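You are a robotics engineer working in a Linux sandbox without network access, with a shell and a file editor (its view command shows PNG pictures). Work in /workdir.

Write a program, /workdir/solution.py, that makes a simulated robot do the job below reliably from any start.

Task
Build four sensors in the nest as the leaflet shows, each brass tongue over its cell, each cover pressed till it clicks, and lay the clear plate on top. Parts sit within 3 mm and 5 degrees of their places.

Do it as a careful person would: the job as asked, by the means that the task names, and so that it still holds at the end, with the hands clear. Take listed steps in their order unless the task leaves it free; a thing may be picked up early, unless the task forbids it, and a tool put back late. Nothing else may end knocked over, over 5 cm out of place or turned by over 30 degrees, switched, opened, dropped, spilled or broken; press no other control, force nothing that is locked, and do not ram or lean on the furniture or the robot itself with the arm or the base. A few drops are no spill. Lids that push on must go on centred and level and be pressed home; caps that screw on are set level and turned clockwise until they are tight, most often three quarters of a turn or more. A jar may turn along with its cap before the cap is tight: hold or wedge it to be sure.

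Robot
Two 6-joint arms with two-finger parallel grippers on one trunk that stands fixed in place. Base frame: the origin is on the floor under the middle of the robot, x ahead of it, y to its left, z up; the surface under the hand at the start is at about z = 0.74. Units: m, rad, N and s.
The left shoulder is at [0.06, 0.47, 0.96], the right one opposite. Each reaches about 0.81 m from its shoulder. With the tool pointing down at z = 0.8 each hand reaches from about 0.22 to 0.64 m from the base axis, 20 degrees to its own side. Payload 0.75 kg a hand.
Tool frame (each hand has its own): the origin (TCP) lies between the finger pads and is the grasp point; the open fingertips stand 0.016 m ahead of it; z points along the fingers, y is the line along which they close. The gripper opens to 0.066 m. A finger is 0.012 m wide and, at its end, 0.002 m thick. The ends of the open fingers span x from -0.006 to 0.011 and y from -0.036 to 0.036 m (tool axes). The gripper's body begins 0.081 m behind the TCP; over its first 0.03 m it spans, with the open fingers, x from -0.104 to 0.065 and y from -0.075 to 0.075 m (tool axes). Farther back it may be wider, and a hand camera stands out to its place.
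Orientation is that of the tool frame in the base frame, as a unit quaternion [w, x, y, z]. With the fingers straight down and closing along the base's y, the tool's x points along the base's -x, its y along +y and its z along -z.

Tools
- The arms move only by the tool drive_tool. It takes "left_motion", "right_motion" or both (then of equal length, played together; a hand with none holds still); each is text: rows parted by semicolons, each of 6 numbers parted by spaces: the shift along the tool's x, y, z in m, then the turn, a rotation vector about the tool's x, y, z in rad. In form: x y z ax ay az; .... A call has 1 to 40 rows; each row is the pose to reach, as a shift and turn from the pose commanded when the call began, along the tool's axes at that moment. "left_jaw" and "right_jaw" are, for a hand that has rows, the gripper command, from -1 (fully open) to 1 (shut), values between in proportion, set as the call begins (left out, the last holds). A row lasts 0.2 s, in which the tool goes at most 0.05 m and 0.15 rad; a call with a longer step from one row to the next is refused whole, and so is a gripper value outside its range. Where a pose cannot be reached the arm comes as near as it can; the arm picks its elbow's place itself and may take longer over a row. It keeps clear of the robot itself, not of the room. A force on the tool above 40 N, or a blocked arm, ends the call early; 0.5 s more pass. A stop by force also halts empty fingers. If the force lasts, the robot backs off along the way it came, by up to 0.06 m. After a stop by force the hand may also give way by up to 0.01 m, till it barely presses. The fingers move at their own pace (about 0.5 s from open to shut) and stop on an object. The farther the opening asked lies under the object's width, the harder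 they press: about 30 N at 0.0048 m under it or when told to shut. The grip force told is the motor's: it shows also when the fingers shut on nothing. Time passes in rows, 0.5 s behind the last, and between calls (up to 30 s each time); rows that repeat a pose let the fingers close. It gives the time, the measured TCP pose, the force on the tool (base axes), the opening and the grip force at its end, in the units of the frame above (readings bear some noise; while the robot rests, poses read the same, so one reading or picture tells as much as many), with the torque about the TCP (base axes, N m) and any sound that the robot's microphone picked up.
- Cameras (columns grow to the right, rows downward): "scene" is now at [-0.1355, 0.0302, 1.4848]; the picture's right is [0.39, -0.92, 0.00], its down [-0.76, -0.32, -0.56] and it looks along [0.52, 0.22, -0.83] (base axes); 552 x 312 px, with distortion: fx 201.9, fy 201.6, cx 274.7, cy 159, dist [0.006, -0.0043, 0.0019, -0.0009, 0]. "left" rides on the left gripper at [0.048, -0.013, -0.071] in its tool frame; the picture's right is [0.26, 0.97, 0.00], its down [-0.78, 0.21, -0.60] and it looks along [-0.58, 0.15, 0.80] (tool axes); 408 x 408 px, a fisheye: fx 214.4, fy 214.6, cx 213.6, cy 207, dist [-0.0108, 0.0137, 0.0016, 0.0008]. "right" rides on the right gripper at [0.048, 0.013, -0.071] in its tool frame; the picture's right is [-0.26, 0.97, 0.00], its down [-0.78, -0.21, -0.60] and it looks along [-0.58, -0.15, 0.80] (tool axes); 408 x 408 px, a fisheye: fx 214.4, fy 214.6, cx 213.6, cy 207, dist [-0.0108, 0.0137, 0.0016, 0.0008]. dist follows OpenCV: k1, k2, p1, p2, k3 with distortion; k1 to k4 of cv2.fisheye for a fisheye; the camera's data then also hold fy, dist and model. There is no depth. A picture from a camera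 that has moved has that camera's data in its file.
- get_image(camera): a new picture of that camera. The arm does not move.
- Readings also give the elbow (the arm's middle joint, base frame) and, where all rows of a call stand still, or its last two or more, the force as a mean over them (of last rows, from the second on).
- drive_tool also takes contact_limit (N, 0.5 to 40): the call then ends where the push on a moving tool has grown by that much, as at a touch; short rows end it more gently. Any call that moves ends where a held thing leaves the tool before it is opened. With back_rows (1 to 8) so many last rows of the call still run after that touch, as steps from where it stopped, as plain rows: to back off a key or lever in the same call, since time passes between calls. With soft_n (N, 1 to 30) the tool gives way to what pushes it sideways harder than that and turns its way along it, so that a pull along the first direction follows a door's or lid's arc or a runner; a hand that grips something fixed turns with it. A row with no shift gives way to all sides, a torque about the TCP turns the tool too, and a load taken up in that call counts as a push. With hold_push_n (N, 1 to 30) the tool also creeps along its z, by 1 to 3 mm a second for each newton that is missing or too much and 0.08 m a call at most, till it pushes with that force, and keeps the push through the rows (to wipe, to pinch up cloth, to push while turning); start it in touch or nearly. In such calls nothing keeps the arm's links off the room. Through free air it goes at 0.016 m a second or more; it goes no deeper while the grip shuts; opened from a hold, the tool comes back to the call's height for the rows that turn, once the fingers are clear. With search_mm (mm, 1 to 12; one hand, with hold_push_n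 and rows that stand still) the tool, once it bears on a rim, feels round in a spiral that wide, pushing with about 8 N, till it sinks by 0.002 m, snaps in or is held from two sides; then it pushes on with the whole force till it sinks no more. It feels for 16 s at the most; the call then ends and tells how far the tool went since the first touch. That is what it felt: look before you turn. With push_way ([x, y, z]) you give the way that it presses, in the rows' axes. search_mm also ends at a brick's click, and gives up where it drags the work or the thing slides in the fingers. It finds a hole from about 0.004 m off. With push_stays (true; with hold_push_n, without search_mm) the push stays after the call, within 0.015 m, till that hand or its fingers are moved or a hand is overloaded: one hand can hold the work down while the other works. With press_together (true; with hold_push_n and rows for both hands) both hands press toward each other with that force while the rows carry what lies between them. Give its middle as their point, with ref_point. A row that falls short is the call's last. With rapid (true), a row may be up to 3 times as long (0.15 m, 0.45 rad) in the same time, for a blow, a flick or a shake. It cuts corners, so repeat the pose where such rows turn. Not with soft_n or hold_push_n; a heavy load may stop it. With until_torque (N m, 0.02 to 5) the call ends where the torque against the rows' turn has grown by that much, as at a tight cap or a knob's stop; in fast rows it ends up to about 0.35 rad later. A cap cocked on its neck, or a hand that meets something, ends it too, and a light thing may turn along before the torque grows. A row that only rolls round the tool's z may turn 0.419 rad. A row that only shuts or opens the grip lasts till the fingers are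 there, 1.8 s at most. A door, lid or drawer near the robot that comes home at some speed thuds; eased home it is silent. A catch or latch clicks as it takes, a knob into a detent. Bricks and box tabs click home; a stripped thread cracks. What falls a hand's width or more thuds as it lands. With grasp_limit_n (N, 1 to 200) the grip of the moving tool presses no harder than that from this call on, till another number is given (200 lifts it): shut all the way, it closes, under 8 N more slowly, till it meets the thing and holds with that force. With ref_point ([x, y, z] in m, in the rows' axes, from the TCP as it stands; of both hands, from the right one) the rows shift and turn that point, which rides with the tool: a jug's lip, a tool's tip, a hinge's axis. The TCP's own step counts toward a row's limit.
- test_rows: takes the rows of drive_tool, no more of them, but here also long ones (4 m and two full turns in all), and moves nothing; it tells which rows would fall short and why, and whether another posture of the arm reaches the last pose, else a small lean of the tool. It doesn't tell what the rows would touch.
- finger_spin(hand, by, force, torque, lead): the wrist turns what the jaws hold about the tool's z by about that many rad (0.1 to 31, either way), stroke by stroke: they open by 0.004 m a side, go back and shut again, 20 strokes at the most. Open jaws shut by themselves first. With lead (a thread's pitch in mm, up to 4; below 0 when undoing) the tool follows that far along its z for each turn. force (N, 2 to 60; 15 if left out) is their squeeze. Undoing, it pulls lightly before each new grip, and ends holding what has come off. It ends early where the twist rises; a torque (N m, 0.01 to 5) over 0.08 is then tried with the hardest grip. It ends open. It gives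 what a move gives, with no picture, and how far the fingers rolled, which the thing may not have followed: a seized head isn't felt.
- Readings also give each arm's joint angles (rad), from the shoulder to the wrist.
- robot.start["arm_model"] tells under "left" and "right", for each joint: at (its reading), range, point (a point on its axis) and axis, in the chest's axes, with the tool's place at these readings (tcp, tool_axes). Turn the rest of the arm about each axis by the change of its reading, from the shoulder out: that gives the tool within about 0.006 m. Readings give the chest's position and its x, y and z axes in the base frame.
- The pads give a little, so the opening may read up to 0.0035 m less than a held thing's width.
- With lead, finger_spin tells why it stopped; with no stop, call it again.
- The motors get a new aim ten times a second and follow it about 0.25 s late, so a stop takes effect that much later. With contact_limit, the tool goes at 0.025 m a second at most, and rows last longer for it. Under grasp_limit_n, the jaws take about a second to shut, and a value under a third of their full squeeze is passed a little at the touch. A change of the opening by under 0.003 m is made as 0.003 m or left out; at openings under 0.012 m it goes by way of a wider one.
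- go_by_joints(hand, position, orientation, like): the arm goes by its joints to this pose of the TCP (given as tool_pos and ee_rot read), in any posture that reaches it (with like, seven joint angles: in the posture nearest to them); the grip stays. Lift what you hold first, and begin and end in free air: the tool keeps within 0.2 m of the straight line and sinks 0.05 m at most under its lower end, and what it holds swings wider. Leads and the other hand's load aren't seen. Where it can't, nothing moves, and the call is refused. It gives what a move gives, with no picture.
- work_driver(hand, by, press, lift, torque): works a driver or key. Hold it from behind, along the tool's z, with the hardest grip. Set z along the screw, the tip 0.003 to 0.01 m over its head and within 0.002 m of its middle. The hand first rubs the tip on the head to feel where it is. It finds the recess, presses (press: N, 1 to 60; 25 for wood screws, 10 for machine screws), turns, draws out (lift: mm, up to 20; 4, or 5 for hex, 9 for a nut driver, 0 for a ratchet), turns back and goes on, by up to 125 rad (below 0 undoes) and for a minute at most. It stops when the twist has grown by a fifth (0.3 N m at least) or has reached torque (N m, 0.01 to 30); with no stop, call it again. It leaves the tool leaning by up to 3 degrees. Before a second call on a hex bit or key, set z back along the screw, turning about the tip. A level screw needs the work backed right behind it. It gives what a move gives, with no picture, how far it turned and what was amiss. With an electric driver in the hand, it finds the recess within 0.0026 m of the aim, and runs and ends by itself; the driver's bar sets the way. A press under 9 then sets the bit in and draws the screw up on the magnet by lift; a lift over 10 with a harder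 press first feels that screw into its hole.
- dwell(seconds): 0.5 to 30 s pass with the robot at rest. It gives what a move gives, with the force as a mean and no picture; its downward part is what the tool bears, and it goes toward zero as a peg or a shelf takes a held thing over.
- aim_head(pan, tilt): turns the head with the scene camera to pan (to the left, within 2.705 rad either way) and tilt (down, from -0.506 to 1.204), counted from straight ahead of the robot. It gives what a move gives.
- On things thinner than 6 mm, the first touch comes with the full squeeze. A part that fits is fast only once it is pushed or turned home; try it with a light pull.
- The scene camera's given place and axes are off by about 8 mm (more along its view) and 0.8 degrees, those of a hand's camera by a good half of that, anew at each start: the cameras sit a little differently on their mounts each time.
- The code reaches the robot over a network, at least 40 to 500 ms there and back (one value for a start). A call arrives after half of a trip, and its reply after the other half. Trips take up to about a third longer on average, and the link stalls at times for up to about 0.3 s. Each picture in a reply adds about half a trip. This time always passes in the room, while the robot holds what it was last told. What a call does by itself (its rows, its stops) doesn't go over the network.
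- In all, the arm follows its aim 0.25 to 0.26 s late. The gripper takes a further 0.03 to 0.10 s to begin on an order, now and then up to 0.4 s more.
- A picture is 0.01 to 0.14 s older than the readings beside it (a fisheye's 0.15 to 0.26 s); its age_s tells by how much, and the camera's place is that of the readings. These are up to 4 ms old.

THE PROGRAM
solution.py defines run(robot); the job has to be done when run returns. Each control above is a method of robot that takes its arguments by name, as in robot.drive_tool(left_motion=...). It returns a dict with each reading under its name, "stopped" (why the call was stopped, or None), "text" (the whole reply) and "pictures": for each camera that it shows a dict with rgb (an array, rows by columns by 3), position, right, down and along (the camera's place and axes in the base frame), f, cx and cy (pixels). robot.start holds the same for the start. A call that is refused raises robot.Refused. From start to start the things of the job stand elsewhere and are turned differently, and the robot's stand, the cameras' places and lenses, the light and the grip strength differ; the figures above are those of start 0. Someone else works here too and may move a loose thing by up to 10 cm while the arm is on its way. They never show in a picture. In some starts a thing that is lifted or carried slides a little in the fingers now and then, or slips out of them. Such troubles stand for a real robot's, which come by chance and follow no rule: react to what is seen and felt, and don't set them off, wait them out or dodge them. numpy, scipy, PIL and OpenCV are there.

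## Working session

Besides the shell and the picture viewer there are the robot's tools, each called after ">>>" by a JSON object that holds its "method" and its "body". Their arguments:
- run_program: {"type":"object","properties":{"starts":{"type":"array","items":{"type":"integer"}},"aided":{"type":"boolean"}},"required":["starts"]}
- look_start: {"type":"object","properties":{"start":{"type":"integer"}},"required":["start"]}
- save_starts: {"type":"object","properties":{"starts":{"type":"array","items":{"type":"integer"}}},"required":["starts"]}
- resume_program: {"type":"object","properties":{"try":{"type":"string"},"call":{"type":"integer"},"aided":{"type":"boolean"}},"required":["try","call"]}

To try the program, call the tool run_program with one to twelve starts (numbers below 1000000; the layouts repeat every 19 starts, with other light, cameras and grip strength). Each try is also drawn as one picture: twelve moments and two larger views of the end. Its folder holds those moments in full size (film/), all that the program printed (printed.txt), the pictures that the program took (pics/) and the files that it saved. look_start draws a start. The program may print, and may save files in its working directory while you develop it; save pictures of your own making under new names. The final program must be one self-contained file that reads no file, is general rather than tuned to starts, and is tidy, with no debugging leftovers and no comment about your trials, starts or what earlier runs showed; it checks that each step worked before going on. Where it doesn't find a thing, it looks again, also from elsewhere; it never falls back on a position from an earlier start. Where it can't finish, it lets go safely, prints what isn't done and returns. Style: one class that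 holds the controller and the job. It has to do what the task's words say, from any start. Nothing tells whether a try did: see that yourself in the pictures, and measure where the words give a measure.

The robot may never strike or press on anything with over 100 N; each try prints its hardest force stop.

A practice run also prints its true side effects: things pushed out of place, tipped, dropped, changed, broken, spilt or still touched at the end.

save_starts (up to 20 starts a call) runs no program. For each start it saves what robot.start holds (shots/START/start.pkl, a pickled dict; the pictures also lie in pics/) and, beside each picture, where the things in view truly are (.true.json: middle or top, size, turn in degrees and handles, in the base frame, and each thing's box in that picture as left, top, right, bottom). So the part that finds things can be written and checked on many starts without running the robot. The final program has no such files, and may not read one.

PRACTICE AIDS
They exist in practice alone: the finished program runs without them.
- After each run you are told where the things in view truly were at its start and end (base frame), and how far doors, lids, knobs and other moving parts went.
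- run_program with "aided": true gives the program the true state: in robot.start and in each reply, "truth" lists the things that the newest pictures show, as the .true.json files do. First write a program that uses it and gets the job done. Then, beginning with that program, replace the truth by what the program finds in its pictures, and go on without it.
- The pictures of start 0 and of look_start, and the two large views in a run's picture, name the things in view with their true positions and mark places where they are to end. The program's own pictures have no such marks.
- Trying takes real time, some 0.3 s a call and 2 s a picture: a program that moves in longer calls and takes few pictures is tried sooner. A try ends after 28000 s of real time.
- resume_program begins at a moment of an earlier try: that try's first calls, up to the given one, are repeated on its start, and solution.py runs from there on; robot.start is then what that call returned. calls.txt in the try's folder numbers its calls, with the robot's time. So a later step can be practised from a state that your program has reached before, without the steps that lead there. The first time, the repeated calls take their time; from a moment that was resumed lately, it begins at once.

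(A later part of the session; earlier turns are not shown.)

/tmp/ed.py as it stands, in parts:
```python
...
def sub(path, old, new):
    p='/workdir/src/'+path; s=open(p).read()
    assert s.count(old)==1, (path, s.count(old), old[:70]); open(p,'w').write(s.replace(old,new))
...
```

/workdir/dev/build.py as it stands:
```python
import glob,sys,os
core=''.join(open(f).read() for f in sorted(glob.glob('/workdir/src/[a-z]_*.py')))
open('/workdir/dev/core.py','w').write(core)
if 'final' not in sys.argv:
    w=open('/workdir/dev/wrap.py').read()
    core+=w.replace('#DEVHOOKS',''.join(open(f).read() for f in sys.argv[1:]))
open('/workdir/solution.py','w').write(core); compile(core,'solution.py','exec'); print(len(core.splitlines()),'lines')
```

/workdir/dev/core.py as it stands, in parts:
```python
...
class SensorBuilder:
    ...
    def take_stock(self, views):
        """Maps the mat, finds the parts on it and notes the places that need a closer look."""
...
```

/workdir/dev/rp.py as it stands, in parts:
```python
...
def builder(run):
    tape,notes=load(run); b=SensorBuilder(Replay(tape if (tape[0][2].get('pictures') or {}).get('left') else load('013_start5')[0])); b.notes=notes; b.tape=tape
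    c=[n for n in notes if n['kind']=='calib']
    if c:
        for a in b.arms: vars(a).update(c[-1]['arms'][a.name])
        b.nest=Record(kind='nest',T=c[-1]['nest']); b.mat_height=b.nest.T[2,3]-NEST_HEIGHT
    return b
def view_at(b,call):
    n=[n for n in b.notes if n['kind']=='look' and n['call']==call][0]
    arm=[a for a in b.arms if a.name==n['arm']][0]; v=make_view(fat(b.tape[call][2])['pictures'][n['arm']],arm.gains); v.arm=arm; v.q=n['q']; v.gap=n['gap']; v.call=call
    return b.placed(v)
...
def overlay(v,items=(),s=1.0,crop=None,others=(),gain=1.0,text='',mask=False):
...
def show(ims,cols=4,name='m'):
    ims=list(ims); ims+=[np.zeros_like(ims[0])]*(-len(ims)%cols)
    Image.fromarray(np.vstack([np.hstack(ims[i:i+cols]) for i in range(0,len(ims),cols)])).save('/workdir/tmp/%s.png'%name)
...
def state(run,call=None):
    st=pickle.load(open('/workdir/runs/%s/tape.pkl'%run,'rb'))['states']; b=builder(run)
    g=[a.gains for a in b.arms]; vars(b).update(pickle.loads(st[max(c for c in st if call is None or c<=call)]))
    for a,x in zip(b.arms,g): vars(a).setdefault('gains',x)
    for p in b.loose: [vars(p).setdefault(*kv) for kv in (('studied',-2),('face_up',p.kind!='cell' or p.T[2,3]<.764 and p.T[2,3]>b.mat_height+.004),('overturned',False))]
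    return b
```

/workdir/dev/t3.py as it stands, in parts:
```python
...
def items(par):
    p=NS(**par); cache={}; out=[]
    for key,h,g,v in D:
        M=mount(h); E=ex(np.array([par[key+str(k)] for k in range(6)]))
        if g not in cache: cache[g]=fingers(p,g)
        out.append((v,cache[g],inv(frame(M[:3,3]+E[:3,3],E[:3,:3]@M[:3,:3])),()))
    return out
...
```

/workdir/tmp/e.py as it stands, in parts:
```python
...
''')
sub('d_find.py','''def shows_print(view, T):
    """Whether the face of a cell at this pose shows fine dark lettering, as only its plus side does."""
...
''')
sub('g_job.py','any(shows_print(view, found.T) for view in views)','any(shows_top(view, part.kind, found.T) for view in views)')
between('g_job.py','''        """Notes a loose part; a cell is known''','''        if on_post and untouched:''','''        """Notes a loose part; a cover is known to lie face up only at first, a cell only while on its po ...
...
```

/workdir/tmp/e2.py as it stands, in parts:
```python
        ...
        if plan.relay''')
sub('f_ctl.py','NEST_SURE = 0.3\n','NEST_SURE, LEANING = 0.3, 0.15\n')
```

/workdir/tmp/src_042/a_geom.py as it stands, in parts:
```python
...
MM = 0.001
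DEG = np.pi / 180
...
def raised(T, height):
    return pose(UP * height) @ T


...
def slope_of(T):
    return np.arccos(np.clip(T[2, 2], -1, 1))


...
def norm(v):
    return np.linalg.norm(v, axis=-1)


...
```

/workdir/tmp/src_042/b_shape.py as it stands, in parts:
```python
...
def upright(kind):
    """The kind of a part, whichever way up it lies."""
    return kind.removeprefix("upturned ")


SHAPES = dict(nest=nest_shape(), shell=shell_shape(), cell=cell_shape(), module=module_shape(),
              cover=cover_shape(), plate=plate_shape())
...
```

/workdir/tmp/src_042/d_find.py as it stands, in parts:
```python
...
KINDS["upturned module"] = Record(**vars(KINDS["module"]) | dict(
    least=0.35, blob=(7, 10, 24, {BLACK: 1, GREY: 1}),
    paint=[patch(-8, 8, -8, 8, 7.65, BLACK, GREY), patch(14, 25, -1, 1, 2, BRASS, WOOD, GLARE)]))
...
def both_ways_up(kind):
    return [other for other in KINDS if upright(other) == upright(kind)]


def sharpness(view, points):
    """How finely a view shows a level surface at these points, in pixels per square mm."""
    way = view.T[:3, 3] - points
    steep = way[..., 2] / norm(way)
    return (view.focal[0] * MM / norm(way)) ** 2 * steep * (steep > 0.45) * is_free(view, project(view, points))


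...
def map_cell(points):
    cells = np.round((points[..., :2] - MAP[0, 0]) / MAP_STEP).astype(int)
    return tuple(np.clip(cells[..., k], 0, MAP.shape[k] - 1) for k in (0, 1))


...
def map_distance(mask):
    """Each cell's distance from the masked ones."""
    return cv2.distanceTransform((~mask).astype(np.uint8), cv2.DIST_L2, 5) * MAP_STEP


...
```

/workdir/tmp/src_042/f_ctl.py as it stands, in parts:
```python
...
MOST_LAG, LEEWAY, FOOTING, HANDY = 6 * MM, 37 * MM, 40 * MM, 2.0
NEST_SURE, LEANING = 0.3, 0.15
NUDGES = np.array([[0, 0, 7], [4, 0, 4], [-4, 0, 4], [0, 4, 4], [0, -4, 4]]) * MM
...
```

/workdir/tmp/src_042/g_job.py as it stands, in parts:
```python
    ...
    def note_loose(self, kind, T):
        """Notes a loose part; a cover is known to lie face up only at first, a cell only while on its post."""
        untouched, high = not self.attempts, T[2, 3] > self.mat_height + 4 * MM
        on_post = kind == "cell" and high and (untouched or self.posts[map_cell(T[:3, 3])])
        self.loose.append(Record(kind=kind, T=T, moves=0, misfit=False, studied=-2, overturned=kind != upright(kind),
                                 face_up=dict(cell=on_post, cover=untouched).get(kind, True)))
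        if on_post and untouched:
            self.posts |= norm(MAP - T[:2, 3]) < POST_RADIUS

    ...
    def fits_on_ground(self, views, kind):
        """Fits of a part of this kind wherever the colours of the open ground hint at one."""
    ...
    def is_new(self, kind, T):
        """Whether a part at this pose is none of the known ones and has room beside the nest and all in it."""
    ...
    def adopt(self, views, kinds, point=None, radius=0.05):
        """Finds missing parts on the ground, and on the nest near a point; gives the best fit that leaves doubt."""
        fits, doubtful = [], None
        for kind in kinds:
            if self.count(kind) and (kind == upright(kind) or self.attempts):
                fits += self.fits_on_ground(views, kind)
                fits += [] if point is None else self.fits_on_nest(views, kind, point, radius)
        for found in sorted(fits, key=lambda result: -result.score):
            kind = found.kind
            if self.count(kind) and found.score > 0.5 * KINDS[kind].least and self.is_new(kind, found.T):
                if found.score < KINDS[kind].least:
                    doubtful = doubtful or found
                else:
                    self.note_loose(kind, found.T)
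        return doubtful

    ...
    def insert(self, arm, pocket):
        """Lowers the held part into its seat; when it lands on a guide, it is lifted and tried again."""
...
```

```bash
cd /workdir && cat dev/rp.py | head -90 && cat dev/see.py && cat dev/tsurvey.py && cat dev/hooks.py
```

```text
"""offline helpers: load tapes, rebuild views, draw overlays"""
import sys,pickle,glob,time; sys.path.insert(0,'/workdir/dev')
from core import *
from PIL import Image
np.set_printoptions(precision=4,suppress=True,linewidth=190)
def load(run):
    d=pickle.load(open(glob.glob('/workdir/runs/%s/tape.pkl'%run)[0],'rb')); return d['tape'],d['notes']
def fat(r):
    if not r.get('pictures'): return r
    return {**r,'pictures':{c:{**p,'rgb':cv2.imdecode(p['png'],1)} for c,p in r['pictures'].items()}}
class Replay:
    Refused=type('Refused',(Exception,),{})
    def __init__(s,tape): s.tape=tape; s.k=0; s.start=fat(tape[0][2])
    def __getattr__(s,name):
        def call(**kw):
            s.k+=1; n,_,r=s.tape[s.k]; assert n==name,(s.k,n,name); return fat(r)
        return call
def builder(run):
    tape,notes=load(run); b=SensorBuilder(Replay(tape if (tape[0][2].get('pictures') or {}).get('left') else load('013_start5')[0])); b.notes=notes; b.tape=tape
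    c=[n for n in notes if n['kind']=='calib']
    if c:
        for a in b.arms: vars(a).update(c[-1]['arms'][a.name])
        b.nest=Record(kind='nest',T=c[-1]['nest']); b.mat_height=b.nest.T[2,3]-NEST_HEIGHT
    return b
def view_at(b,call):
    n=[n for n in b.notes if n['kind']=='look' and n['call']==call][0]
    arm=[a for a in b.arms if a.name==n['arm']][0]; v=make_view(fat(b.tape[call][2])['pictures'][n['arm']],arm.gains); v.arm=arm; v.q=n['q']; v.gap=n['gap']; v.call=call
    return b.placed(v)
def all_views(b): return [view_at(b,n['call']) for n in b.notes if n['kind']=='look']
COL=[(255,0,255),(255,255,0),(0,255,0),(0,160,255)]
def overlay(v,items=(),s=1.0,crop=None,others=(),gain=1.0,text='',mask=False):
    im=np.clip(255*(v.rgb/255.)**(1/gain),0,255).astype(np.uint8)
    if mask: im[cv2.morphologyEx(v.free.astype(np.uint8),cv2.MORPH_GRADIENT,np.ones((2,2)))>0]=(255,0,0)
    im=cv2.resize(im,None,fx=s,fy=s,interpolation=cv2.INTER_CUBIC)
    for k,(m,T) in enumerate(items):
        i,w=edges_in_view(v,m,T,others)
        if len(i):
          for u in (project(v,apply(T,m.at[i]))+.5)*s-.5: cv2.circle(im,(int(u[0]*16),int(u[1]*16)),12,COL[k%4],-1,cv2.LINE_AA,4)
    if crop is not None:
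        c,r=crop; c=project(v,np.array(c)[None])[0] if len(c)==3 else c; im=cv2.getRectSubPix(im,(int(round(2*r*s)),)*2,(float(int(c[0]*s)),float(int(c[1]*s))))
    im=np.ascontiguousarray(im[::-1,::-1]); cv2.putText(im,text,(3,13),0,.45,(255,255,0),1,cv2.LINE_AA); return im
def show(ims,cols=4,name='m'):
    ims=list(ims); ims+=[np.zeros_like(ims[0])]*(-len(ims)%cols)
    Image.fromarray(np.vstack([np.hstack(ims[i:i+cols]) for i in range(0,len(ims),cols)])).save('/workdir/tmp/%s.png'%name)
NAMES={'sensor shell':'shell','button cell':'cell','radio module':'module','snap cover':'cover','weight plate':'plate','sensor nest':'nest'}
def truth_at(b,call):
    while not b.tape[call][2].get('truth'): call-=1
    T=b.tape[call][2]['truth']; T=T['things'] if isinstance(T,dict) else T; out=[]
    for t in T:
        k=NAMES[t['name']]; P=flat(*t['centre'],t['yaw']*DEG)@pose({'shell':(0,-.0205,-.012),'module':(.0075,0,-.004),'cell':(0,0,-.0025),'cover':(0,0,-.006),'plate':(0,0,-.017),'nest':(0,0,-.014)}[k])
        out.append(Record(kind=k,T=P,tilt=t['tilt']))
    return out
def calibrated(run):
    tape,notes=load(run); b=SensorBuilder(Replay(tape)); b.tape=tape; b.notes=notes; V=b.get_bearings(); return b,V
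def state(run,call=None):
    st=pickle.load(open('/workdir/runs/%s/tape.pkl'%run,'rb'))['states']; b=builder(run)
    g=[a.gains for a in b.arms]; vars(b).update(pickle.loads(st[max(c for c in st if call is None or c<=call)]))
    for a,x in zip(b.arms,g): vars(a).setdefault('gains',x)
    for p in b.loose: [vars(p).setdefault(*kv) for kv in (('studied',-2),('face_up',p.kind!='cell' or p.T[2,3]<.764 and p.T[2,3]>b.mat_height+.004),('overturned',False))]
    return b
"""python3 dev/see.py RUN CALL[:what] ... : crops with the noted fits (magenta) and the truth (yellow)"""
import sys; sys.path.insert(0,'/workdir/dev')
from rp import *
b=builder(sys.argv[1]); ims=[]
for a in sys.argv[2:]:
    c,_,what=a.partition(':'); c=int(c); looks=[n['call'] for n in b.notes if n['kind']=='look' and n['call']<=c]; c=looks[-1]; v=view_at(b,c)
    N=[n for n in b.notes if n['kind'] in('fit','before') and n['view']==c and (n['what']==what if what else n['what'] not in('nest',))]
    N=[n for n in N if n['kind']=='fit'] or N
    if not N: ims.append(cv2.resize(overlay(v,text=str(c)),(400,400))); continue
    n=N[-1]; r=70 if n['what'] in('cell','module') else 120 if n['what'] in ('shell','cover') else 200
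    ims+=[overlay(v,[],200/r,(n['T'][:3,3],r),text='%d'%c,gain=1.2), overlay(v,[(SHAPES[n['what']],n['T'])],200/r,(n['T'][:3,3],r),text='%s %s %.2f'%(n['what'],n.get('how','before'),n.get('score',0)),gain=1.2)]
show(ims,4)
"""take_stock on the recorded surveys; compares with the truth"""
import sys,os; sys.path.insert(0,'/workdir/dev')
os.environ['OMP_NUM_THREADS']='1'
from rp import *
cv2.setNumThreads(1)
MID={'shell':(0,.0205,.012),'module':(-.0075,0,.004),'cell':(0,0,.0025),'cover':(0,0,.006),'plate':(0,0,.017)}
runs=[os.path.basename(r) for p in sys.argv[2:] for r in sorted(glob.glob('/workdir/runs/%s*'%p))][int(sys.argv[1])::2]
for run in runs:
    b=builder(run); c=[n for n in b.notes if n['kind']=='calib'][-1]['call']
    V=[view_at(b,n['call']) for n in b.notes if n['kind']=='look' and n['call']<=c]
    b.take_stock(V)
    tr={}
    for k in range(c+1):
        for t in b.tape[k][2].get('truth') or []: tr[(t['name'],)+tuple(np.round(t['centre'],2))]=t
    out=[]
    for p in b.loose:
        m=apply(p.T,MID[p.kind]); L=[t for t in tr.values() if NAMES.get(t['name'])==p.kind]
        t=min(L,key=lambda t:norm((m-t['centre'])[:2]),default=None)
        if t is None or norm((m-t['centre'])[:2])>.02: out.append('%s? slope %d'%(p.kind,slope_of(p.T)/DEG)); continue
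        d=slope_of(p.T)/DEG-t['tilt']
        if abs(d)>6: out.append('%s slope %d true %d'%(p.kind,slope_of(p.T)/DEG,t['tilt']))
    print(run,len(b.loose),[k for k,_ in b.missing],out,flush=True)
    def log(s, *a):
        line = '%4d ' % (len(s.robot.tape) - 1) + ' '.join(x if isinstance(x, str) else np.array2string(np.array(x), precision=1, floatmode='fixed') for x in a)
        open('log.txt', 'a').write(line + '\n')
    def relocate(s, views, part, radius):
        T0 = part.T; _note(s, 'before', what=part.kind, view=views[-1].call, T=T0); _fits.clear(); super().relocate(views, part, radius); r = next(f for f in _fits if f.T is part.T)
        s.log('relocate', part.kind, '%.2f' % r.score, change(T0, part.T) * 1e3); _note(s, 'fit', what=part.kind, view=views[-1].call, T=part.T, how='relocate', score=r.score); return r
    def track_nest(s, view, radius):
        T0 = s.nest.T; _fits.clear(); super().track_nest(view, radius); r = best_of(_fits)
        s.log('nest %.2f %d' % (r.score, r.amount), change(T0, s.nest.T) * 1e3); _note(s, 'fit', what='nest', view=view.call, T=s.nest.T, how='nest', sensors=[dict(x) for x in s.sensors], score=r.score); return r
    def track_shell(s, view, pocket, doubt):
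        _fits.clear(); ok = super().track_shell(view, pocket, doubt); r = best_of(_fits)
        s.log('shell', str(pocket), '%.2f %d' % (r.score, r.amount), change(POCKETS[pocket], s.sensors[pocket]['shell'])[[0, 1, 5]] * 1e3); _note(s, 'fit', what='shell', view=view.call, T=r.T, how='shell', score=r.score); return ok
    def track_held(s, view):
        p = view.arm.held; T0 = p.grip; _fits.clear(); super().track_held(view); r = best_of(_fits)
        s.log('held', p.kind, '%.2f %d' % (r.score, r.amount), change(T0, p.grip) * 1e3, 'gap %.1f' % (view.gap * 1e3), 'tip', apply(inverse(p.grip), TIP) * 1e3); _note(s, 'fit', what=p.kind, view=view.call, T=r.T, how='held', grip=p.grip, score=r.score); return r
    def home_in(s, arm, T, points, *a, **kw):
        n = len(s.robot.tape); r = super().home_in(arm, T, points, *a, **kw)
        s.log('home' if r else 'HELDUP', 'n=%d' % (len(s.robot.tape) - n), ((apply(s.tool(arm), points) - apply(T, points)) * 1e3)[:2].ravel()); return r
    def install(s, kind, pockets):
        s.robot.states[len(s.robot.tape) - 1] = _pk.dumps({k: v for k, v in vars(s).items() if k not in ('robot', 'reading')})
        try: return super().install(kind, pockets)
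        except Mishap as e: s.log('MISHAP', str(e), 'gaps', [s.gap(a) * 1e3 for a in s.arms]); raise
    def may_let_go(s, kind, miss, perch, attempt):
        r = super().may_let_go(kind, miss, perch, attempt); s.log('DOWN?', kind, str(r), 'xy', np.abs(miss[:, :2]).max(0) * 1e3, 'z', miss[:, 2] * 1e3, s.true(kind), 'perch %.1f' % (perch * 1e3)); return r
    def true(s, kind, T=None):
        arm = [a for a in s.arms if not a.parked][0]
        p = (s.tool(arm) @ arm.held.grip if T is None else T)[:3, 3]
        L = [r['truth'] for _, _, r in s.robot.tape[-6:] if r.get('truth')]
        L = [t for t in (L[-1] if L else []) if kind in t['name']]
        if not L: return ''
        t = min(L, key=lambda t: norm(np.array(t['centre'])[:2] - p[:2]))
        if norm(np.array(t['centre'])[:2] - p[:2]) > .04: return ''
        return 'TRUE z %.1f..%.1f tilt %d' % (*(np.array(t['foot_top_z']) * 1e3 - 765 - SEATS[kind].T[2, 3] * 1e3), t['tilt'])
    def measure_laid(s, views, part, pocket):
        r = super().measure_laid(views, part, pocket)
        s.log('LAID', part.kind, str(pocket), 'views %d score %.2f excess %.2f' % (len(views), r.score, r.excess), change(s.seat(part.kind, pocket), r.T) * 1e3, s.true(part.kind, r.T)); _note(s, 'fit', what=part.kind, view=views[-1].call, T=r.T, how='laid', score=r.score); return r
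    def press_cover(s, *a):
        r = super().press_cover(*a); s.log('PRESS', str(r)); return r
    def note_loose(s, kind, T):
        s.log('FOUND', kind, T[:3, 3] * 1e3, 'yaw %d slope %d' % (yaw_of(T) / DEG, slope_of(T) / DEG)); return super().note_loose(kind, T)
    def seek(s, kind, point):
        s.log('SEEK', kind, point * 1e3); return super().seek(kind, point)
    def seek_everywhere(s):
        s.log('RESURVEY'); return super().seek_everywhere()
    def plan(s, kind, pockets):
        p = super().plan(kind, pockets)
        if p: s.log('PLAN', p.part.kind.replace(' ', '_'), str(p.pocket), p.arm.name, 'relay' if p.relay is not None else '', 'rough' * p.grip.rough, 'narrow' * (p.opening < .007) + '-tight' * (p.opening < .004), 'lean %d' % (np.arctan2(-p.grip.T[2, 0], -p.grip.T[2, 2]) / DEG), 'cost %.1f' % p.cost, p.part.T[:3, 3] * 1e3, 'slope %d' % (slope_of(p.part.T) / DEG))
        return p
    def seek_nest(s):
        T0 = s.nest.T; super().seek_nest(); s.log('NESTAT', s.nest.T[:3, 3] * 1e3, yaw_of(s.nest.T) / DEG, 'moved', (s.nest.T[:3, 3] - T0[:3, 3]) * 1e3)
    def anchor(s, arm, T):
        s.log('ANCHOR', arm.name); return super().anchor(arm, T)
    def topple(s, arm, T):
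        kind = upright(arm.held.kind); s.log('TURNOVER', kind, T[:3, 3] * 1e3, 'tool z', T[:3, 2] * 100); r = super().topple(arm, T)
        L = [r['truth'] for _, _, r in s.robot.tape[-6:] if r.get('truth')]
        s.log('TURNED', str([(np.round(np.array(t['centre']) * 1e3).tolist(), t['tilt']) for t in (L[-1] if L else []) if kind in t['name']])); return r
```

```bash
cd /workdir && for r in 040_start102 042_start98; do echo == $r; grep -E "FOUND|PLAN|LAID|MISHAP|SEEK|RESURVEY|TURNOVER|TURNED|CRASH|relocate" runs/$r/log.txt | cut -c1-200 | head -30; done; cat dev/x_resume.py | cut -c1-300 | head -40; cat dev/x_lack.py dev/x_short.py dev/x_drop.py
```

```text
== 040_start102
   0 SEEK shell [444.0 107.0 800.0]
   8 FOUND upturned shell [403.4 158.3 747.8] yaw -30 slope 0
   8 PLAN shell 3 left    lean -4 cost 0.3 [345.0 249.9 748.9] slope 0
  11 relocate shell 0.56 [ 0.5  0.5  1.0  5.5  7.8 -2.2]
  13 relocate shell 0.54 [ 0.1 -0.0  0.2 -1.4  1.3  0.8]
  35 LAID shell 3 views 1 score 0.54 excess 0.34 [ -0.3   0.1   0.8 -11.7  -6.6   4.2] TRUE z 0.0..24.0 tilt 0
  35 PLAN shell 2 left    lean -4 cost 0.4 [365.6 351.9 748.6] slope 0
  40 relocate shell 0.57 [-0.1 -0.8  1.0 -4.2 -6.3 -0.9]
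  42 relocate shell 0.54 [-0.1 -0.0  0.2 -2.0 -1.1  0.5]
  65 LAID shell 2 views 1 score 0.45 excess 0.26 [ 0.5 -0.6  0.2 -8.6 -8.8 -1.4] TRUE z 0.0..24.0 tilt 0
  65 PLAN shell 1 left    lean -14 cost 0.7 [494.9 442.5 748.1] slope 17
  65 SEEK shell [494.9 442.5 748.1]
  74 FOUND shell [494.4 441.7 748.8] yaw 63 slope 18
  74 PLAN shell 1 left    lean -14 cost 0.7 [494.4 441.7 748.8] slope 18
  77 relocate shell 0.57 [-0.5 -0.1 -0.1  1.9 -3.1 -0.6]
  79 relocate shell 0.57 [-0.0 -0.0  0.3 -2.5  0.5 -0.1]
 100 LAID shell 1 views 1 score 0.52 excess 0.22 [-0.4  0.3  0.5 -0.4 -3.6 -0.3] TRUE z 0.0..24.0 tilt 0
 100 PLAN upturned_shell None left relay   lean -9 cost 8.3 [403.4 158.3 747.8] slope 0
 100 SEEK shell [403.4 158.3 747.8]
 109 FOUND upturned shell [403.2 158.0 748.1] yaw -30 slope 1
 109 PLAN upturned_shell None left relay   lean -9 cost 8.2 [403.2 158.0 748.1] slope 1
 112 relocate upturned shell 0.48 [ 0.6  0.4  0.7 16.8  4.4  2.1]
 114 relocate upturned shell 0.49 [ 0.0  0.0  0.3 -1.8  7.4  1.3]
 129 PLAN upturned_shell None left    lean -34 cost 3.9 [421.8 331.5 748.4] slope 0
 129 SEEK shell [421.8 331.5 748.4]
 138 FOUND upturned shell [421.0 331.7 747.5] yaw -40 slope 1
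 138 PLAN upturned_shell None left    lean -34 cost 3.8 [421.0 331.7 747.5] slope 1
 141 relocate upturned shell 0.47 [-0.5  1.4 -0.6 17.4  5.5 -6.2]
 143 relocate upturned shell 0.50 [ 1.0 -0.7  1.7 -5.3 13.1  9.6]
 148 TURNOVER shell [443.0 241.1 812.5] tool z [-64.0 -72.2 -26.3]
== 042_start98
   0 PLAN module 2 right relay rough  lean -9 cost 8.4 [ 468.2 -365.6  744.6] slope 40
   0 SEEK module [ 468.2 -365.6  744.6]
   9 FOUND module [ 472.1 -370.5  741.5] yaw 3 slope 41
   9 PLAN module 2 right relay rough  lean -9 cost 9.3 [ 472.1 -370.5  741.5] slope 41
  12 relocate module 0.68 [  0.2   2.8   0.2 -34.6  22.3  -1.9]
  14 relocate module 0.67 [ -0.2   0.1   0.4 -51.7  17.9   5.0]
  30 PLAN module 2 left    lean -9 cost 0.1 [328.8 -49.3 748.7] slope 0
  36 relocate module 0.52 [ -1.6  -1.3  -0.0   0.2  -1.1 -13.0]
  38 relocate module 0.55 [-0.2 -0.1 -0.1  1.9 -1.1 -2.9]
  64 LAID module 2 views 1 score 0.69 excess 0.29 [ -0.2  -0.5  -0.4 -28.6  -8.3  -5.4] TRUE z 0.3..8.3 tilt 0
  68 LAID module 2 views 2 score 0.65 excess 0.35 [ -0.0  -0.7   0.1 -20.5 -18.1  -5.8] TRUE z 0.3..8.3 tilt 0
    def __init__(s, robot):
        import base64, zlib
        B = {215.6: 'eJzt3QmA1fP+//E5rZIShexJKEuS5XJvzhcpajTIkhvJTDN10kwzzUwrJUvrHRQnPy4q1xaqS0iSviG3RbSKVFq1kckV+lvyP81M3flMM2fOd/u8v6fzfNx7q5nz/X4+n/fr/Z4z51SuodXG1T8+qcjgcNOCaqm5WXnhLpFfVc8fmJORFy448qaeWTmZGSmpWRl5OandMsKPh5t1DBdd2zvyuXBBtcyM7vmRn/J6pmeE2/8ZUXBYXii7b2Z6Rm644NjefbNyBjbv2i07N6N5Vt/
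        s.robot, s.reading = robot, robot.start; vars(s).update(_pk.loads(zlib.decompress(base64.b64decode(B[min(B, key=lambda t: abs(t - robot.start.get('clock', 0)))])))); [vars(p).setdefault(*kv) for p in s.loose for kv in (('studied',-2),('face_up',p.kind!='cell' or s.mat_height+.004<p.T[2,3]<s.
        vars(s).setdefault('disturbed', set()); [vars(a).setdefault('gains', (1, 1, 1)) for a in s.arms]
        _note(s, 'calib', arms={a.name: dict(offset=a.offset.copy(), mount=a.mount, seen_mount=a.seen_mount) for a in s.arms}, nest=s.nest.T, rms=0)
    def get_bearings(s): return []
    def take_stock(s, views): views and super().take_stock(views)
    def seek_missing(s):
        if not hasattr(s, 'primed'):
            s.primed = True; t = s.robot.start.get('clock', 0)
            if abs(t - 215.6) < 1: s.missing.append(('shell', np.array([.444, .107, .8])))
            if abs(t - 1395.5) < 1: s.missing.append(('module', np.array([.471, -.368, .8])))
        super().seek_missing()
    def steps_left(s):
        L = super().steps_left(); n = sum(len(x) for x in s.sensors)
        s.n0 = getattr(s, 'n0', n)
        return L if (n <= s.n0 or s.count(L[0][0]) or any(p.overturned for p in s.loose)) and len(s.robot.tape) < 420 else []
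    def steps_left(s):
        L = super().steps_left(); n = sum(len(x) for x in s.sensors)
        s.n0 = getattr(s, 'n0', n)
        return L if n <= s.n0 and len(s.robot.tape) < 420 else []
    ODDS = dict(shell=.65, cell=.15, module=.3, cover=.3, plate=.2)
    def pick(s, plan):
        if not hasattr(s, 'rng'): s.rng = np.random.default_rng(int(abs(s.arms[0].offset[0]) * 1e7)); s.drops = 0
        s.fuse = None; super().pick(plan)
        if s.drops < 8 and s.rng.random() < s.ODDS[plan.part.kind]: s.fuse = int(s.rng.integers(3, 26))
    def send(s, arm, aims, gap=None):
        if getattr(s, 'fuse', None) and arm.held is not None:
            if s.fuse < len(aims):
                k, s.fuse = s.fuse, None; s.drops += 1
                super().send(arm, aims[:k], gap); part = arm.held; s.fell = (s.tool(arm) @ part.grip)[:3, 3]
                s.log('DROP', part.kind, s.fell * 1e3, 'nest', apply(inverse(s.nest.T), s.fell) * 1e3)
                super().send(arm, (aims[k:] + aims[-1:])[:2], s.gap(arm) + 4.5 * MM); super().send(arm, [joints_for(arm, arm.command)] * 3, 0.0)
                arm.command, arm.goal, arm.adrift = s.read_pose(arm), s.joints(arm), True
                raise Mishap('dropped')
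            s.fuse = max(s.fuse - len(aims), 1)
        return super().send(arm, aims, gap)
    def seek(s, kind, point):
        known = [apply(T, SHAPES[kind].at).mean(0) for T in [p.T for p in s.loose if p.kind == kind] + [s.seat(kind, k) for k, x in enumerate(s.sensors) if kind in x]]
        n = len(s.robot.tape); super().seek(kind, point)
        L = [r['truth'] for _, _, r in s.robot.tape[n:] if r.get('truth')]
        for t in (L[-1] if L else []):
            if kind in t['name'] and all(norm((p - t['centre'])[:2]) > .022 for p in known): s.log('  truth', kind, np.array(t['centre']) * 1e3, 'tilt %d foot %.0f' % (t['tilt'], t['foot_top_z'][0] * 1e3))
```

```bash
cd /workdir && cat > dev/tfp.py <<'EOF'
"""python3 dev/tfp.py RUN CALL kind : what a seek that ended at CALL finds, best fits drawn"""
import sys; sys.path.insert(0,'/workdir/dev')
from rp import *
run,kind=sys.argv[1],sys.argv[2]; ims=[]
for call in map(int,sys.argv[3:]):
    b=state(run,call-1); b.loose=[p for p in b.loose if upright(p.kind)!=kind or False]
    looks=[n['call'] for n in b.notes if n['kind']=='look' and n['call']<=call][-4:]
    V=[view_at(b,c) for c in looks]
    fits=[f for k in both_ways_up(kind) for f in b.fits_on_ground(V,k)]
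    fits=sorted(fits,key=lambda f:-f.score)
    seen=[]
    for f in fits:
        if any(norm(f.T[:3,3]-g.T[:3,3])<.012 and f.kind==g.kind and abs(slope_of(f.T)-slope_of(g.T))<.1 for g in seen): continue
        seen.append(f)
        if len(seen)>4: break
        sh=[round(float(sharpness(v,f.T[None,:3,3])[0]),2) for v in V]
        print(call,f.kind,'%.2f'%f.score,int(f.amount),np.round(f.T[:3,3]*1e3),'slope %d'%(slope_of(f.T)/DEG),sh,b.is_new(f.kind,f.T))
        v=V[int(np.argmax(sh))]
        ims.append(overlay(v,[(SHAPES[f.kind],f.T)],4,(f.T[:3,3],32),text='%d %s %.2f'%(call,f.kind[:9],f.score),gain=1.3))
show(ims,4)
EOF
python3 dev/tfp.py 041_start60 module 149 206 240
```

```text
149 upturned module 0.48 8 [309.  75. 756.] slope 0 [0.0, 0.0, 0.0, 0.0] True
149 upturned module 0.48 8 [ 631. -142.  760.] slope 22 [0.0, 0.22, 0.0, 0.0] True
149 upturned module 0.46 11 [310.  54. 743.] slope 45 [0.0, 0.0, 0.33, 0.0] True
149 upturned module 0.40 156 [ 361. -158.  746.] slope 0 [1.12, 1.13, 1.12, 0.99] True
206 upturned module 0.46 9 [ 630. -145.  760.] slope 20 [0.0, 0.23, 0.0, 0.0] True
206 upturned module 0.41 155 [ 361. -159.  744.] slope 0 [1.11, 1.11, 1.11, 0.98] True
206 upturned module 0.39 10 [309.  60. 753.] slope 0 [0.0, 0.0, 0.32, 0.0] True
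206 upturned module 0.39 157 [ 360. -159.  745.] slope 10 [1.11, 1.12, 1.12, 0.99] True
240 upturned module 0.46 15 [ 359. -162.  738.] slope 20 [0.31, 0.0, 0.0, 0.0] True
240 upturned module 0.26 18 [367.  13. 739.] slope 16 [0.0, 0.0, 0.2, 0.0] True
240 upturned module 0.25 8 [ 437. -258.  753.] slope 0 [0.0, 0.0, 0.0, 0.0] True
240 upturned module 0.23 23 [ 421. -141.  735.] slope 28 [0.48, 0.0, 0.0, 0.0] True
```

View /workdir/tmp/m.png

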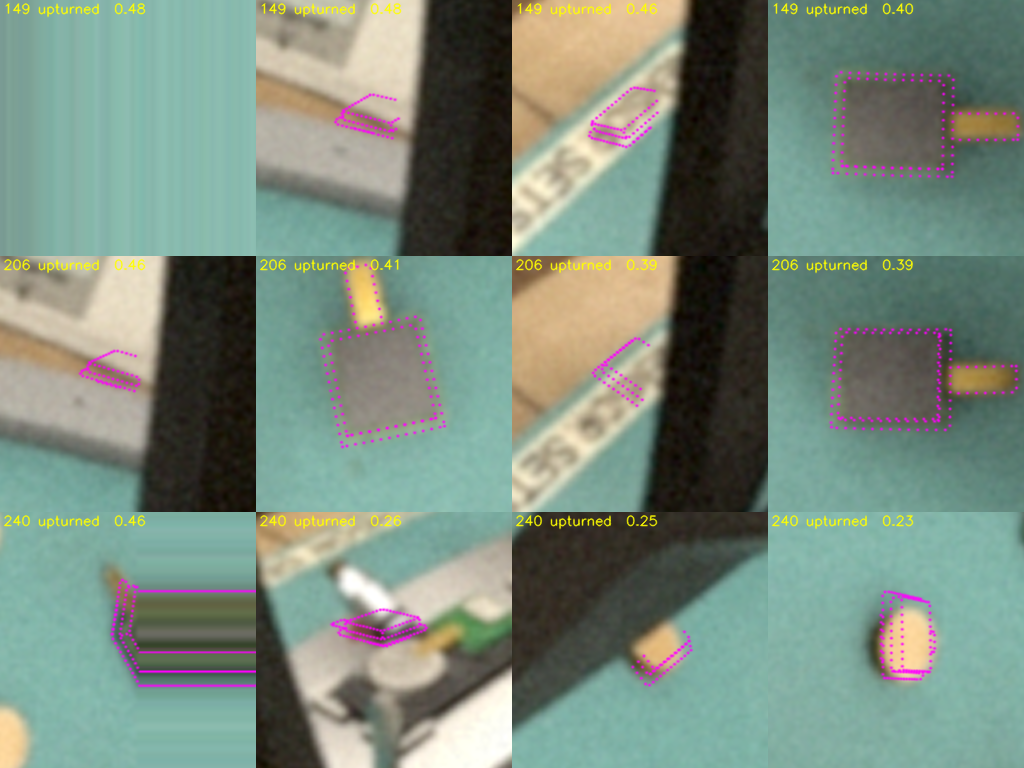

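```bash
cd /workdir && cat src/c_vis.py
```

```text
# ---------------------------------------------------------------- fitting shapes to pictures
# A view is a hand camera's picture with the camera's pose T, the picture's colour gradients and a
# mask (free) of the pixels that the gripper itself doesn't cover.

CONTRAST = np.array([[1 / 3, 1 / 3, 1 / 3], [1.5, -1.5, 0], [0.75, 0.75, -1.5]], np.float32)


def make_view(picture, gains=(1, 1, 1)):
    """A view of a picture whose colour channels are scaled by these gains; a clipped channel stays the brightest."""
    rgb = picture["rgb"] * np.array(gains, np.float32)
    rgb = np.where(picture["rgb"] >= 250, rgb.max(-1, keepdims=True), rgb).round().clip(0, 255).astype(np.uint8)
    axes = Rotation.from_matrix(np.c_[picture["right"], picture["down"], picture["along"]]).as_matrix()
    view = Record(rgb=rgb, T=pose(picture["position"], axes), focal=np.array([picture["f"], picture["fy"]]),
                  centre=np.array([picture["cx"], picture["cy"]]), bend=np.array(picture["dist"]))
    smooth = cv2.GaussianBlur(view.rgb.astype(np.float32), (0, 0), 0.6)
    view.slopes = [cv2.Sobel(smooth, cv2.CV_32F, 1 - k, k, scale=1 / 8) for k in (0, 1)]
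    rows, columns = np.indices(view.rgb.shape[:2])
    view.lit = np.hypot(columns - view.centre[0], rows - view.centre[1]) < 1.11 * view.focal[0]
    view.free, view.blurred, view.colours = view.lit, {}, colour_classes(view.rgb)
    return view


def to_pixels(view, points):
    """Where points given in the camera's axes show in its fisheye picture."""
    radius = np.maximum(norm(points[..., :2]), 1e-12)
    angle = np.arctan2(radius, points[..., 2])
    scale = angle * np.polyval([*view.bend[::-1], 1], angle ** 2) / radius
    return points[..., :2] * scale[..., None] * view.focal + view.centre


def project(view, points):
    return to_pixels(view, apply(inverse(view.T), points))


def on_plane(view, pixels, z):
    """Where the rays through these pixels meet the level plane at height z."""
    way = (np.asarray(pixels, float) - view.centre) / view.focal
    angle = bent = norm(way)
    for _ in range(8):
        angle = bent / np.polyval([*view.bend[::-1], 1], np.minimum(angle, 1.2) ** 2)
    rays = np.concatenate([unit(way) * np.sin(angle)[..., None], np.cos(angle)[..., None]], -1) @ view.T[:3, :3].T
    return view.T[:3, 3] + rays * ((z - view.T[2, 3]) / np.minimum(rays[..., 2:], -0.02))


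def sample(image, pixels, how=cv2.INTER_LINEAR):
    pixels = np.asarray(pixels, np.float32)
    grid = pixels.reshape(-1, pixels.shape[-2], 2)
    return cv2.remap(image, grid, None, how).reshape(pixels.shape[:-1] + image.shape[2:])


def is_free(view, pixels):
    return sample(view.free.astype(np.uint8), pixels, cv2.INTER_NEAREST) > 0


def silhouette(view, solids, margin):
    """The mask of the pixels that these solids cover, widened by some pixels."""
    mask = np.zeros(view.free.shape, np.uint8)
    for solid in solids:
        points = apply(inverse(view.T), solid.corners)
        hull = cv2.convexHull((points[:, :2] / np.maximum(points[:, 2:], 2 * MM)).astype(np.float32))[:, 0]
        rays = unit(ring(hull, 1.0))
        outline = rays[:, None] + (np.roll(rays, -1, 0) - rays)[:, None] * np.linspace(0, 1, 12)[:, None]
        cv2.fillPoly(mask, [np.round(to_pixels(view, outline.reshape(-1, 3))).astype(np.int32)], 1)
    return cv2.dilate(mask, cv2.getStructuringElement(cv2.MORPH_ELLIPSE, (2 * margin + 1,) * 2)) > 0


def hidden(points, eye, solids):
    """Which points the solids hide from the eye."""
    covered = np.zeros(len(points), bool)
    distance, way = norm(eye - points), unit(eye - points)
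    for solid in solids:
        middle = solid.corners.mean(0)
        near = np.flatnonzero(way @ unit(eye - middle) > np.sqrt(max(
            1 - (norm(solid.corners - middle).max() / norm(eye - middle)) ** 2, 0)) - 1e-4)
        height = points[near] @ solid.planes[:, :3].T + solid.planes[:, 3] + 0.05 * MM
        rate = way[near] @ solid.planes[:, :3].T
        meets = -height / np.where(np.abs(rate) < 1e-9, 1e-9, rate)
        enters = np.where(rate < 0, meets, 0).max(1, initial=0)
        leaves = np.minimum(np.where(rate >= 0, meets, 9).min(1), distance[near])
        covered[near] |= leaves - enters > 0.4 * MM
    return covered


def edges_in_view(view, shape, T, others=()):
    """The indices and weights of the shape's edge points that should show."""
    eye = apply(inverse(T), view.T[:3, 3])
    first, second = (((eye - shape.at) * face).sum(1) > 0 for face in (shape.face, shape.other))
    weight = np.where(first != second, shape.rim, (first & second) * shape.crease)
    i = np.flatnonzero(weight > 0)
    i = i[is_free(view, project(view, apply(T, shape.at[i])))]
    i = i[~hidden(shape.at[i], eye, shape.solids)]
    i = i[~hidden(apply(T, shape.at[i]), view.T[:3, 3], others)]
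    return i, weight[i]


def edge_pixels(view, shape, T, i):
    """Each edge point's pixel, outward normal there, length in pixels, and how its pixel moves with it."""
    seen = inverse(view.T) @ T
    points = apply(seen, shape.at[i])
    pixels = to_pixels(view, points)
    rate = (to_pixels(view, points[:, None] + 1e-5 * seen[:3, :3].T) - pixels[:, None]) * 1e5
    along, outward = (np.einsum("ni,nij->nj", way[i], rate) for way in (shape.way, shape.out))
    normal = unit(along)[:, ::-1] * (-1, 1)
    normal *= np.where((normal * outward).sum(1) < 0, -1, 1)[:, None]
    return pixels, normal, norm(along) * shape.length[i], rate


def edge_strength(slopes, pixels, normal, tint, how):
    """How strong an edge across the normal each pixel shows, and how well it runs the right way."""
    right, down = (sample(slope, pixels, how) for slope in slopes)
    across = right * normal[..., :1] + down * normal[..., 1:]
    size, askew = norm(across @ CONTRAST.T), norm((down * normal[..., :1] - right * normal[..., 1:]) @ CONTRAST.T)
    strength = np.where(tint.any(-1), np.maximum((across * tint).sum(-1), 0), size)
    return strength, size ** 2 / (size ** 2 + 2 * askew ** 2 + 1e-6)


def match_edges(view, shape, T, i, reach):
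    """How far along its normal each point finds its edge, how clear that is, and how the pose moves it."""
    pixels, normal, length, rate = edge_pixels(view, shape, T, i)
    steps = np.arange(-reach - 0.5, reach + 0.75, 0.5)
    strength, aligned = edge_strength(view.slopes, pixels[:, None] + steps[:, None] * normal[:, None],
                                      normal[:, None], shape.tint[i, None], cv2.INTER_CUBIC)
    before, here, after = strength[:, :-2], strength[:, 1:-1], strength[:, 2:]
    clear = here / (here + 6) * aligned[:, 1:-1] * (here >= before) * (here > after) * (here > 1.5)
    best = np.arange(len(i)), (clear * np.exp(-(steps[1:-1] / reach) ** 2)).argmax(1)
    curve = np.minimum(before[best] - 2 * here[best] + after[best], -1e-6)
    offset = steps[best[1] + 1] + 0.25 * np.clip((before[best] - after[best]) / curve, -1, 1)
    pull = np.einsum("nij,nj->ni", rate, normal)
    return offset, clear[best], np.minimum(length, 4) / 3, np.c_[pull, np.cross(shape.at[i], pull)]


def spread(shift, lift, tilt, yaw):
    """The covariance of a pose with these deviations along and about its level and upright axes."""
    return np.diag(np.array([shift, shift, lift, tilt, tilt, yaw]) ** 2)


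def fit(views, shape, T, cov, reaches=(4, 3, 2, 2), expected=None, others=(), slack=0.0):
    """Refines the pose T, expected with covariance cov; each camera may be off by slack."""
    expected, prior, size = T if expected is None else expected, np.linalg.inv(cov), 6 + 3 * len(views)
    for turn, reach in enumerate(reaches):
        if turn in (0, 2):
            shown = [edges_in_view(view, shape, T, others) for view in views]
            if sum(len(i) for i, _ in shown) < 8:
                return Record(T=T, cov=cov, score=0.0, amount=0.0)
            shifts = np.zeros(size - 6)
        rows = []
        for k, (view, (i, weight)) in enumerate(zip(views, shown)):
            if len(i):
                own = slice(3 * k, 3 * k + 3)
                offset, clear, share, rate = match_edges(view, shape, T @ pose(shifts[own]), i, reach)
                extra = np.zeros((len(i), size - 6))
                extra[:, own] = rate[:, :3]
                rows.append(np.c_[offset, clear, share * weight, rate, extra])
        offset, clear, weight, *_ = (table := np.vstack(rows)).T
        J, step = table[:, 3:], np.zeros(size)
        hold = np.eye(size) / max(slack, 1e-7) ** 2
        hold[:6, :6] = prior
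        for k in range(5):
            trust = weight * clear / (1 + ((offset - J @ step) / max(0.5, reach / (1.5 + k))) ** 2) ** 2
            trust = trust / max(0.5, reach / 4) ** 2
            system = J.T @ (J * trust[:, None]) + hold
            step = np.linalg.solve(system, J.T @ (trust * offset) - hold @ np.r_[change(expected, T), shifts])
        T, shifts = changed(T, step[:6]), shifts + step[6:]
    score = (weight * clear * np.exp(-(offset - J @ step) ** 2 / 0.8)).sum() / weight.sum()
    return Record(T=T, cov=np.linalg.inv(system)[:6, :6], score=score, amount=weight.sum())


def grid(*axes):
    """All combinations of (half range, step) along some axes."""
    ticks = [np.arange(-round(half / step), round(half / step) + 1) * step for half, step in axes]
    return np.stack(np.meshgrid(*ticks), -1).reshape(-1, len(axes))


def sweep(view, shape, T, shifts, blur, others=()):
    """The edge strength under the shape's outline for each of these shifts (in base axes) of its pose."""
    i, weight = edges_in_view(view, shape, T, others)
    if len(i) < 8:
        return np.zeros(len(shifts))
    if blur not in view.blurred:
        view.blurred[blur] = [cv2.GaussianBlur(slope * view.free[..., None], (0, 0), blur) * (1 + blur)
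                              for slope in view.slopes]
    _, normal, length, _ = edge_pixels(view, shape, T, i)
    total = np.cumsum(weight * np.minimum(length, 4))
    pick = np.searchsorted(total, (np.arange(100) + 0.5) / 100 * total[-1])
    pixels = project(view, apply(T, shape.at[i[pick]]) + shifts[:, None])
    strength, aligned = edge_strength(view.blurred[blur], pixels, normal[pick], shape.tint[i[pick]], cv2.INTER_LINEAR)
    return (strength / (strength + 10) * aligned).mean(1)


def search(view, shape, poses, shifts, blur=1.5, keep=3, others=()):
    """The few best, clearly different, among all these poses with all these shifts."""
    scores = np.array([sweep(view, shape, T, shifts, blur, others) for T in poses])
    marks, found, outlines = shape.at[::max(1, len(shape.at) // 12)], [], []
    for k in np.argsort(-scores.ravel())[:200]:
        T = pose(shifts[k % len(shifts)]) @ poses[k // len(shifts)]
        outline = project(view, apply(T, marks))
        if all(norm(outline - other).mean() > 2.5 * blur for other in outlines):
            found.append(T)
            outlines.append(outline)
            if len(found) == keep:
                break
    return found


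def best_of(fits):
    return max(fits, key=lambda result: result.score, default=Record(score=0.0, amount=0.0))
```

```bash
cd /workdir && cat > dev/tamount.py <<'EOF'
"""amounts of the adopted fits in the recorded surveys"""
import sys,os; sys.path.insert(0,'/workdir/dev')
os.environ['OMP_NUM_THREADS']='1'
from rp import *
import core
cv2.setNumThreads(1)
runs=[os.path.basename(r) for p in sys.argv[2:] for r in sorted(glob.glob('/workdir/runs/%s*'%p))][int(sys.argv[1])::2]
F=[]; old=core.identify
def ident(*a):
    r=old(*a); F.append(r); return r
core.identify=ident
for run in runs:
    b=builder(run); c=[n for n in b.notes if n['kind']=='calib'][-1]['call']
    V=[view_at(b,n['call']) for n in b.notes if n['kind']=='look' and n['call']<=c]
    F.clear(); b.take_stock(V); A={}
    for p in b.loose:
        f=next(f for f in F if f.T is p.T); A.setdefault(p.kind,[]).append(int(f.amount))
    print(run,len(b.loose),{k:sorted(v) for k,v in A.items()},flush=True)
EOF
(python3 dev/tamount.py 0 034 035 > tmp/a0.txt 2>&1 &) ; timeout 560 python3 dev/tamount.py 1 034 035 > tmp/a1.txt 2>&1; sleep 15; cat tmp/a0.txt tmp/a1.txt
```

```text
034_start76 17 {'plate': [782], 'shell': [368, 450, 498, 503], 'cover': [236, 240, 257, 262], 'module': [182, 189, 196, 201], 'cell': [71, 77, 80, 87]}
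034_start79 17 {'plate': [584], 'shell': [349, 486, 503, 504], 'cover': [223, 248, 249, 256], 'module': [123, 132, 172, 196], 'cell': [45, 80, 80, 86]}
034_start82 17 {'plate': [746], 'shell': [414, 460, 529, 564], 'cover': [178, 217, 227, 248], 'module': [157, 167, 172, 181], 'cell': [78, 85, 85, 85]}
034_start86 17 {'plate': [517], 'shell': [467, 506, 517, 563], 'cover': [168, 227, 234, 251], 'module': [100, 167, 211, 211], 'cell': [78, 81, 83, 85]}
034_start91 17 {'plate': [806], 'shell': [316, 418, 506, 507], 'cover': [171, 209, 222, 263], 'module': [119, 125, 180, 195], 'cell': [76, 81, 81, 84]}
035_start102 17 {'plate': [598], 'shell': [300, 386, 482, 519], 'cover': [234, 238, 241, 245], 'module': [144, 165, 173, 182], 'cell': [71, 73, 74, 82]}
035_start106 17 {'plate': [893], 'shell': [502, 519, 530, 542], 'cover': [235, 249, 252, 259], 'module': [179, 179, 182, 182], 'cell': [81, 84, 87, 87]}
035_start109 17 {'plate': [832], 'shell': [399, 490, 508, 524], 'cover': [190, 239, 261, 270], 'module': [163, 165, 178, 196], 'cell': [65, 73, 75, 80]}
034_start78 17 {'plate': [818], 'shell': [346, 459, 469, 495], 'cover': [212, 222, 241, 245], 'module': [112, 160, 162, 186], 'cell': [66, 77, 79, 82]}
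034_start81 17 {'plate': [811], 'shell': [463, 498, 523, 524], 'cover': [224, 234, 252, 262], 'module': [165, 166, 174, 178], 'cell': [67, 75, 79, 84]}
034_start84 17 {'plate': [557], 'shell': [472, 519, 543, 573], 'cover': [172, 227, 239, 251], 'module': [145, 157, 158, 176], 'cell': [82, 86, 89, 94]}
034_start89 17 {'plate': [615], 'shell': [453, 504, 517, 548], 'cover': [225, 228, 235, 246], 'module': [84, 120, 177, 203], 'cell': [70, 73, 79, 80]}
034_start94 17 {'plate': [841], 'shell': [472, 484, 486, 494], 'cover': [223, 238, 241, 263], 'module': [163, 165, 193, 219], 'cell': [66, 75, 82, 87]}
035_start104 17 {'plate': [798], 'shell': [445, 463, 510, 528], 'cover': [168, 221, 255, 262], 'module': [168, 178, 188, 193], 'cell': [75, 78, 81, 88]}
035_start107 17 {'plate': [570], 'shell': [373, 395, 493, 509], 'cover': [215, 216, 256, 258], 'module': [173, 175, 189, 200], 'cell': [47, 70, 78, 81]}
035_start111 17 {'plate': [968], 'shell': [519, 523, 534, 534], 'cover': [246, 249, 254, 276], 'module': [166, 185, 188, 190], 'cell': [80, 82, 85, 89]}
```

```bash
cd /workdir && cat dev/ed.py && python3 - <<'EOF'
import sys; sys.path.insert(0,'dev')
from ed import *
sub('g_job.py','''        for found in sorted(fits, key=lambda result: -result.score):
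''','''        for found in fits:
            found.score *= min(found.amount / ENOUGH_EDGE, 1)
        for found in sorted(fits, key=lambda result: -result.score):
''')
sub('f_ctl.py','NEST_SURE, LEANING = 0.3, 0.15','NEST_SURE, ENOUGH_EDGE, LEANING = 0.3, 40, 0.15')
sub('g_job.py','''        self.loose.append(Record(kind=kind, T=T, moves=0''','''        if slope_of(T) < LEANING and map_distance(~self.mat)[map_cell(T[:3, 3])] > 0.01:
            T = raised(T, max(self.mat_height - 1 * MM - T[2, 3], 0))
        self.loose.append(Record(kind=kind, T=T, moves=0''')
sub('d_find.py','least=0.35, blob=(7','least=0.33, blob=(7')
EOF
grep -n "UPTURNS" -A6 src/b_shape.py | head -40
```

```text
import sys
def sub(path, old, new):
    p='/workdir/src/'+path; s=open(p).read()
    assert s.count(old)==1, (path, s.count(old), old[:70]); open(p,'w').write(s.replace(old,new))
def between(path, start, end, new):
    p='/workdir/src/'+path; s=open(p).read(); i=s.index(start); j=s.index(end,i+1); assert s.count(start)==1,(start,s.count(start)); open(p,'w').write(s[:i]+new+s[j:])
177:UPTURNS = dict(shell=pose((0, 0, 15 * MM)) @ about(0, 10 * DEG) @ DOWN, module=pose((0, 0, 7.65 * MM)) @ DOWN)
178:SHAPES["upturned shell"] = moved(shell_shape(stem_weight=2), UPTURNS["shell"])
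179:SHAPES["upturned module"] = moved(SHAPES["module"], UPTURNS["module"])
180-GRIPPER_BODY = joined([prism(oblong(*across), *along, spacing=5) for across, along in (
181-    ((-38, 42, -68, 68), (-115, -78)), ((38, 64, -26, 26), (-88, -63)), ((-106, -38, -44, 44), (-137, -96)))])
182-BODY_IN_VIEW = prism(oblong(-200, -60, -150, 150), -50, -42, spacing=100)
183-
```

```bash
cd /workdir && python3 dev/build.py dev/hooks.py && python3 dev/lint.py
```

```text
2188 lines
unused globals ['run']
unknown self. set() unused methods set() unused attrs set()
long lines []
```

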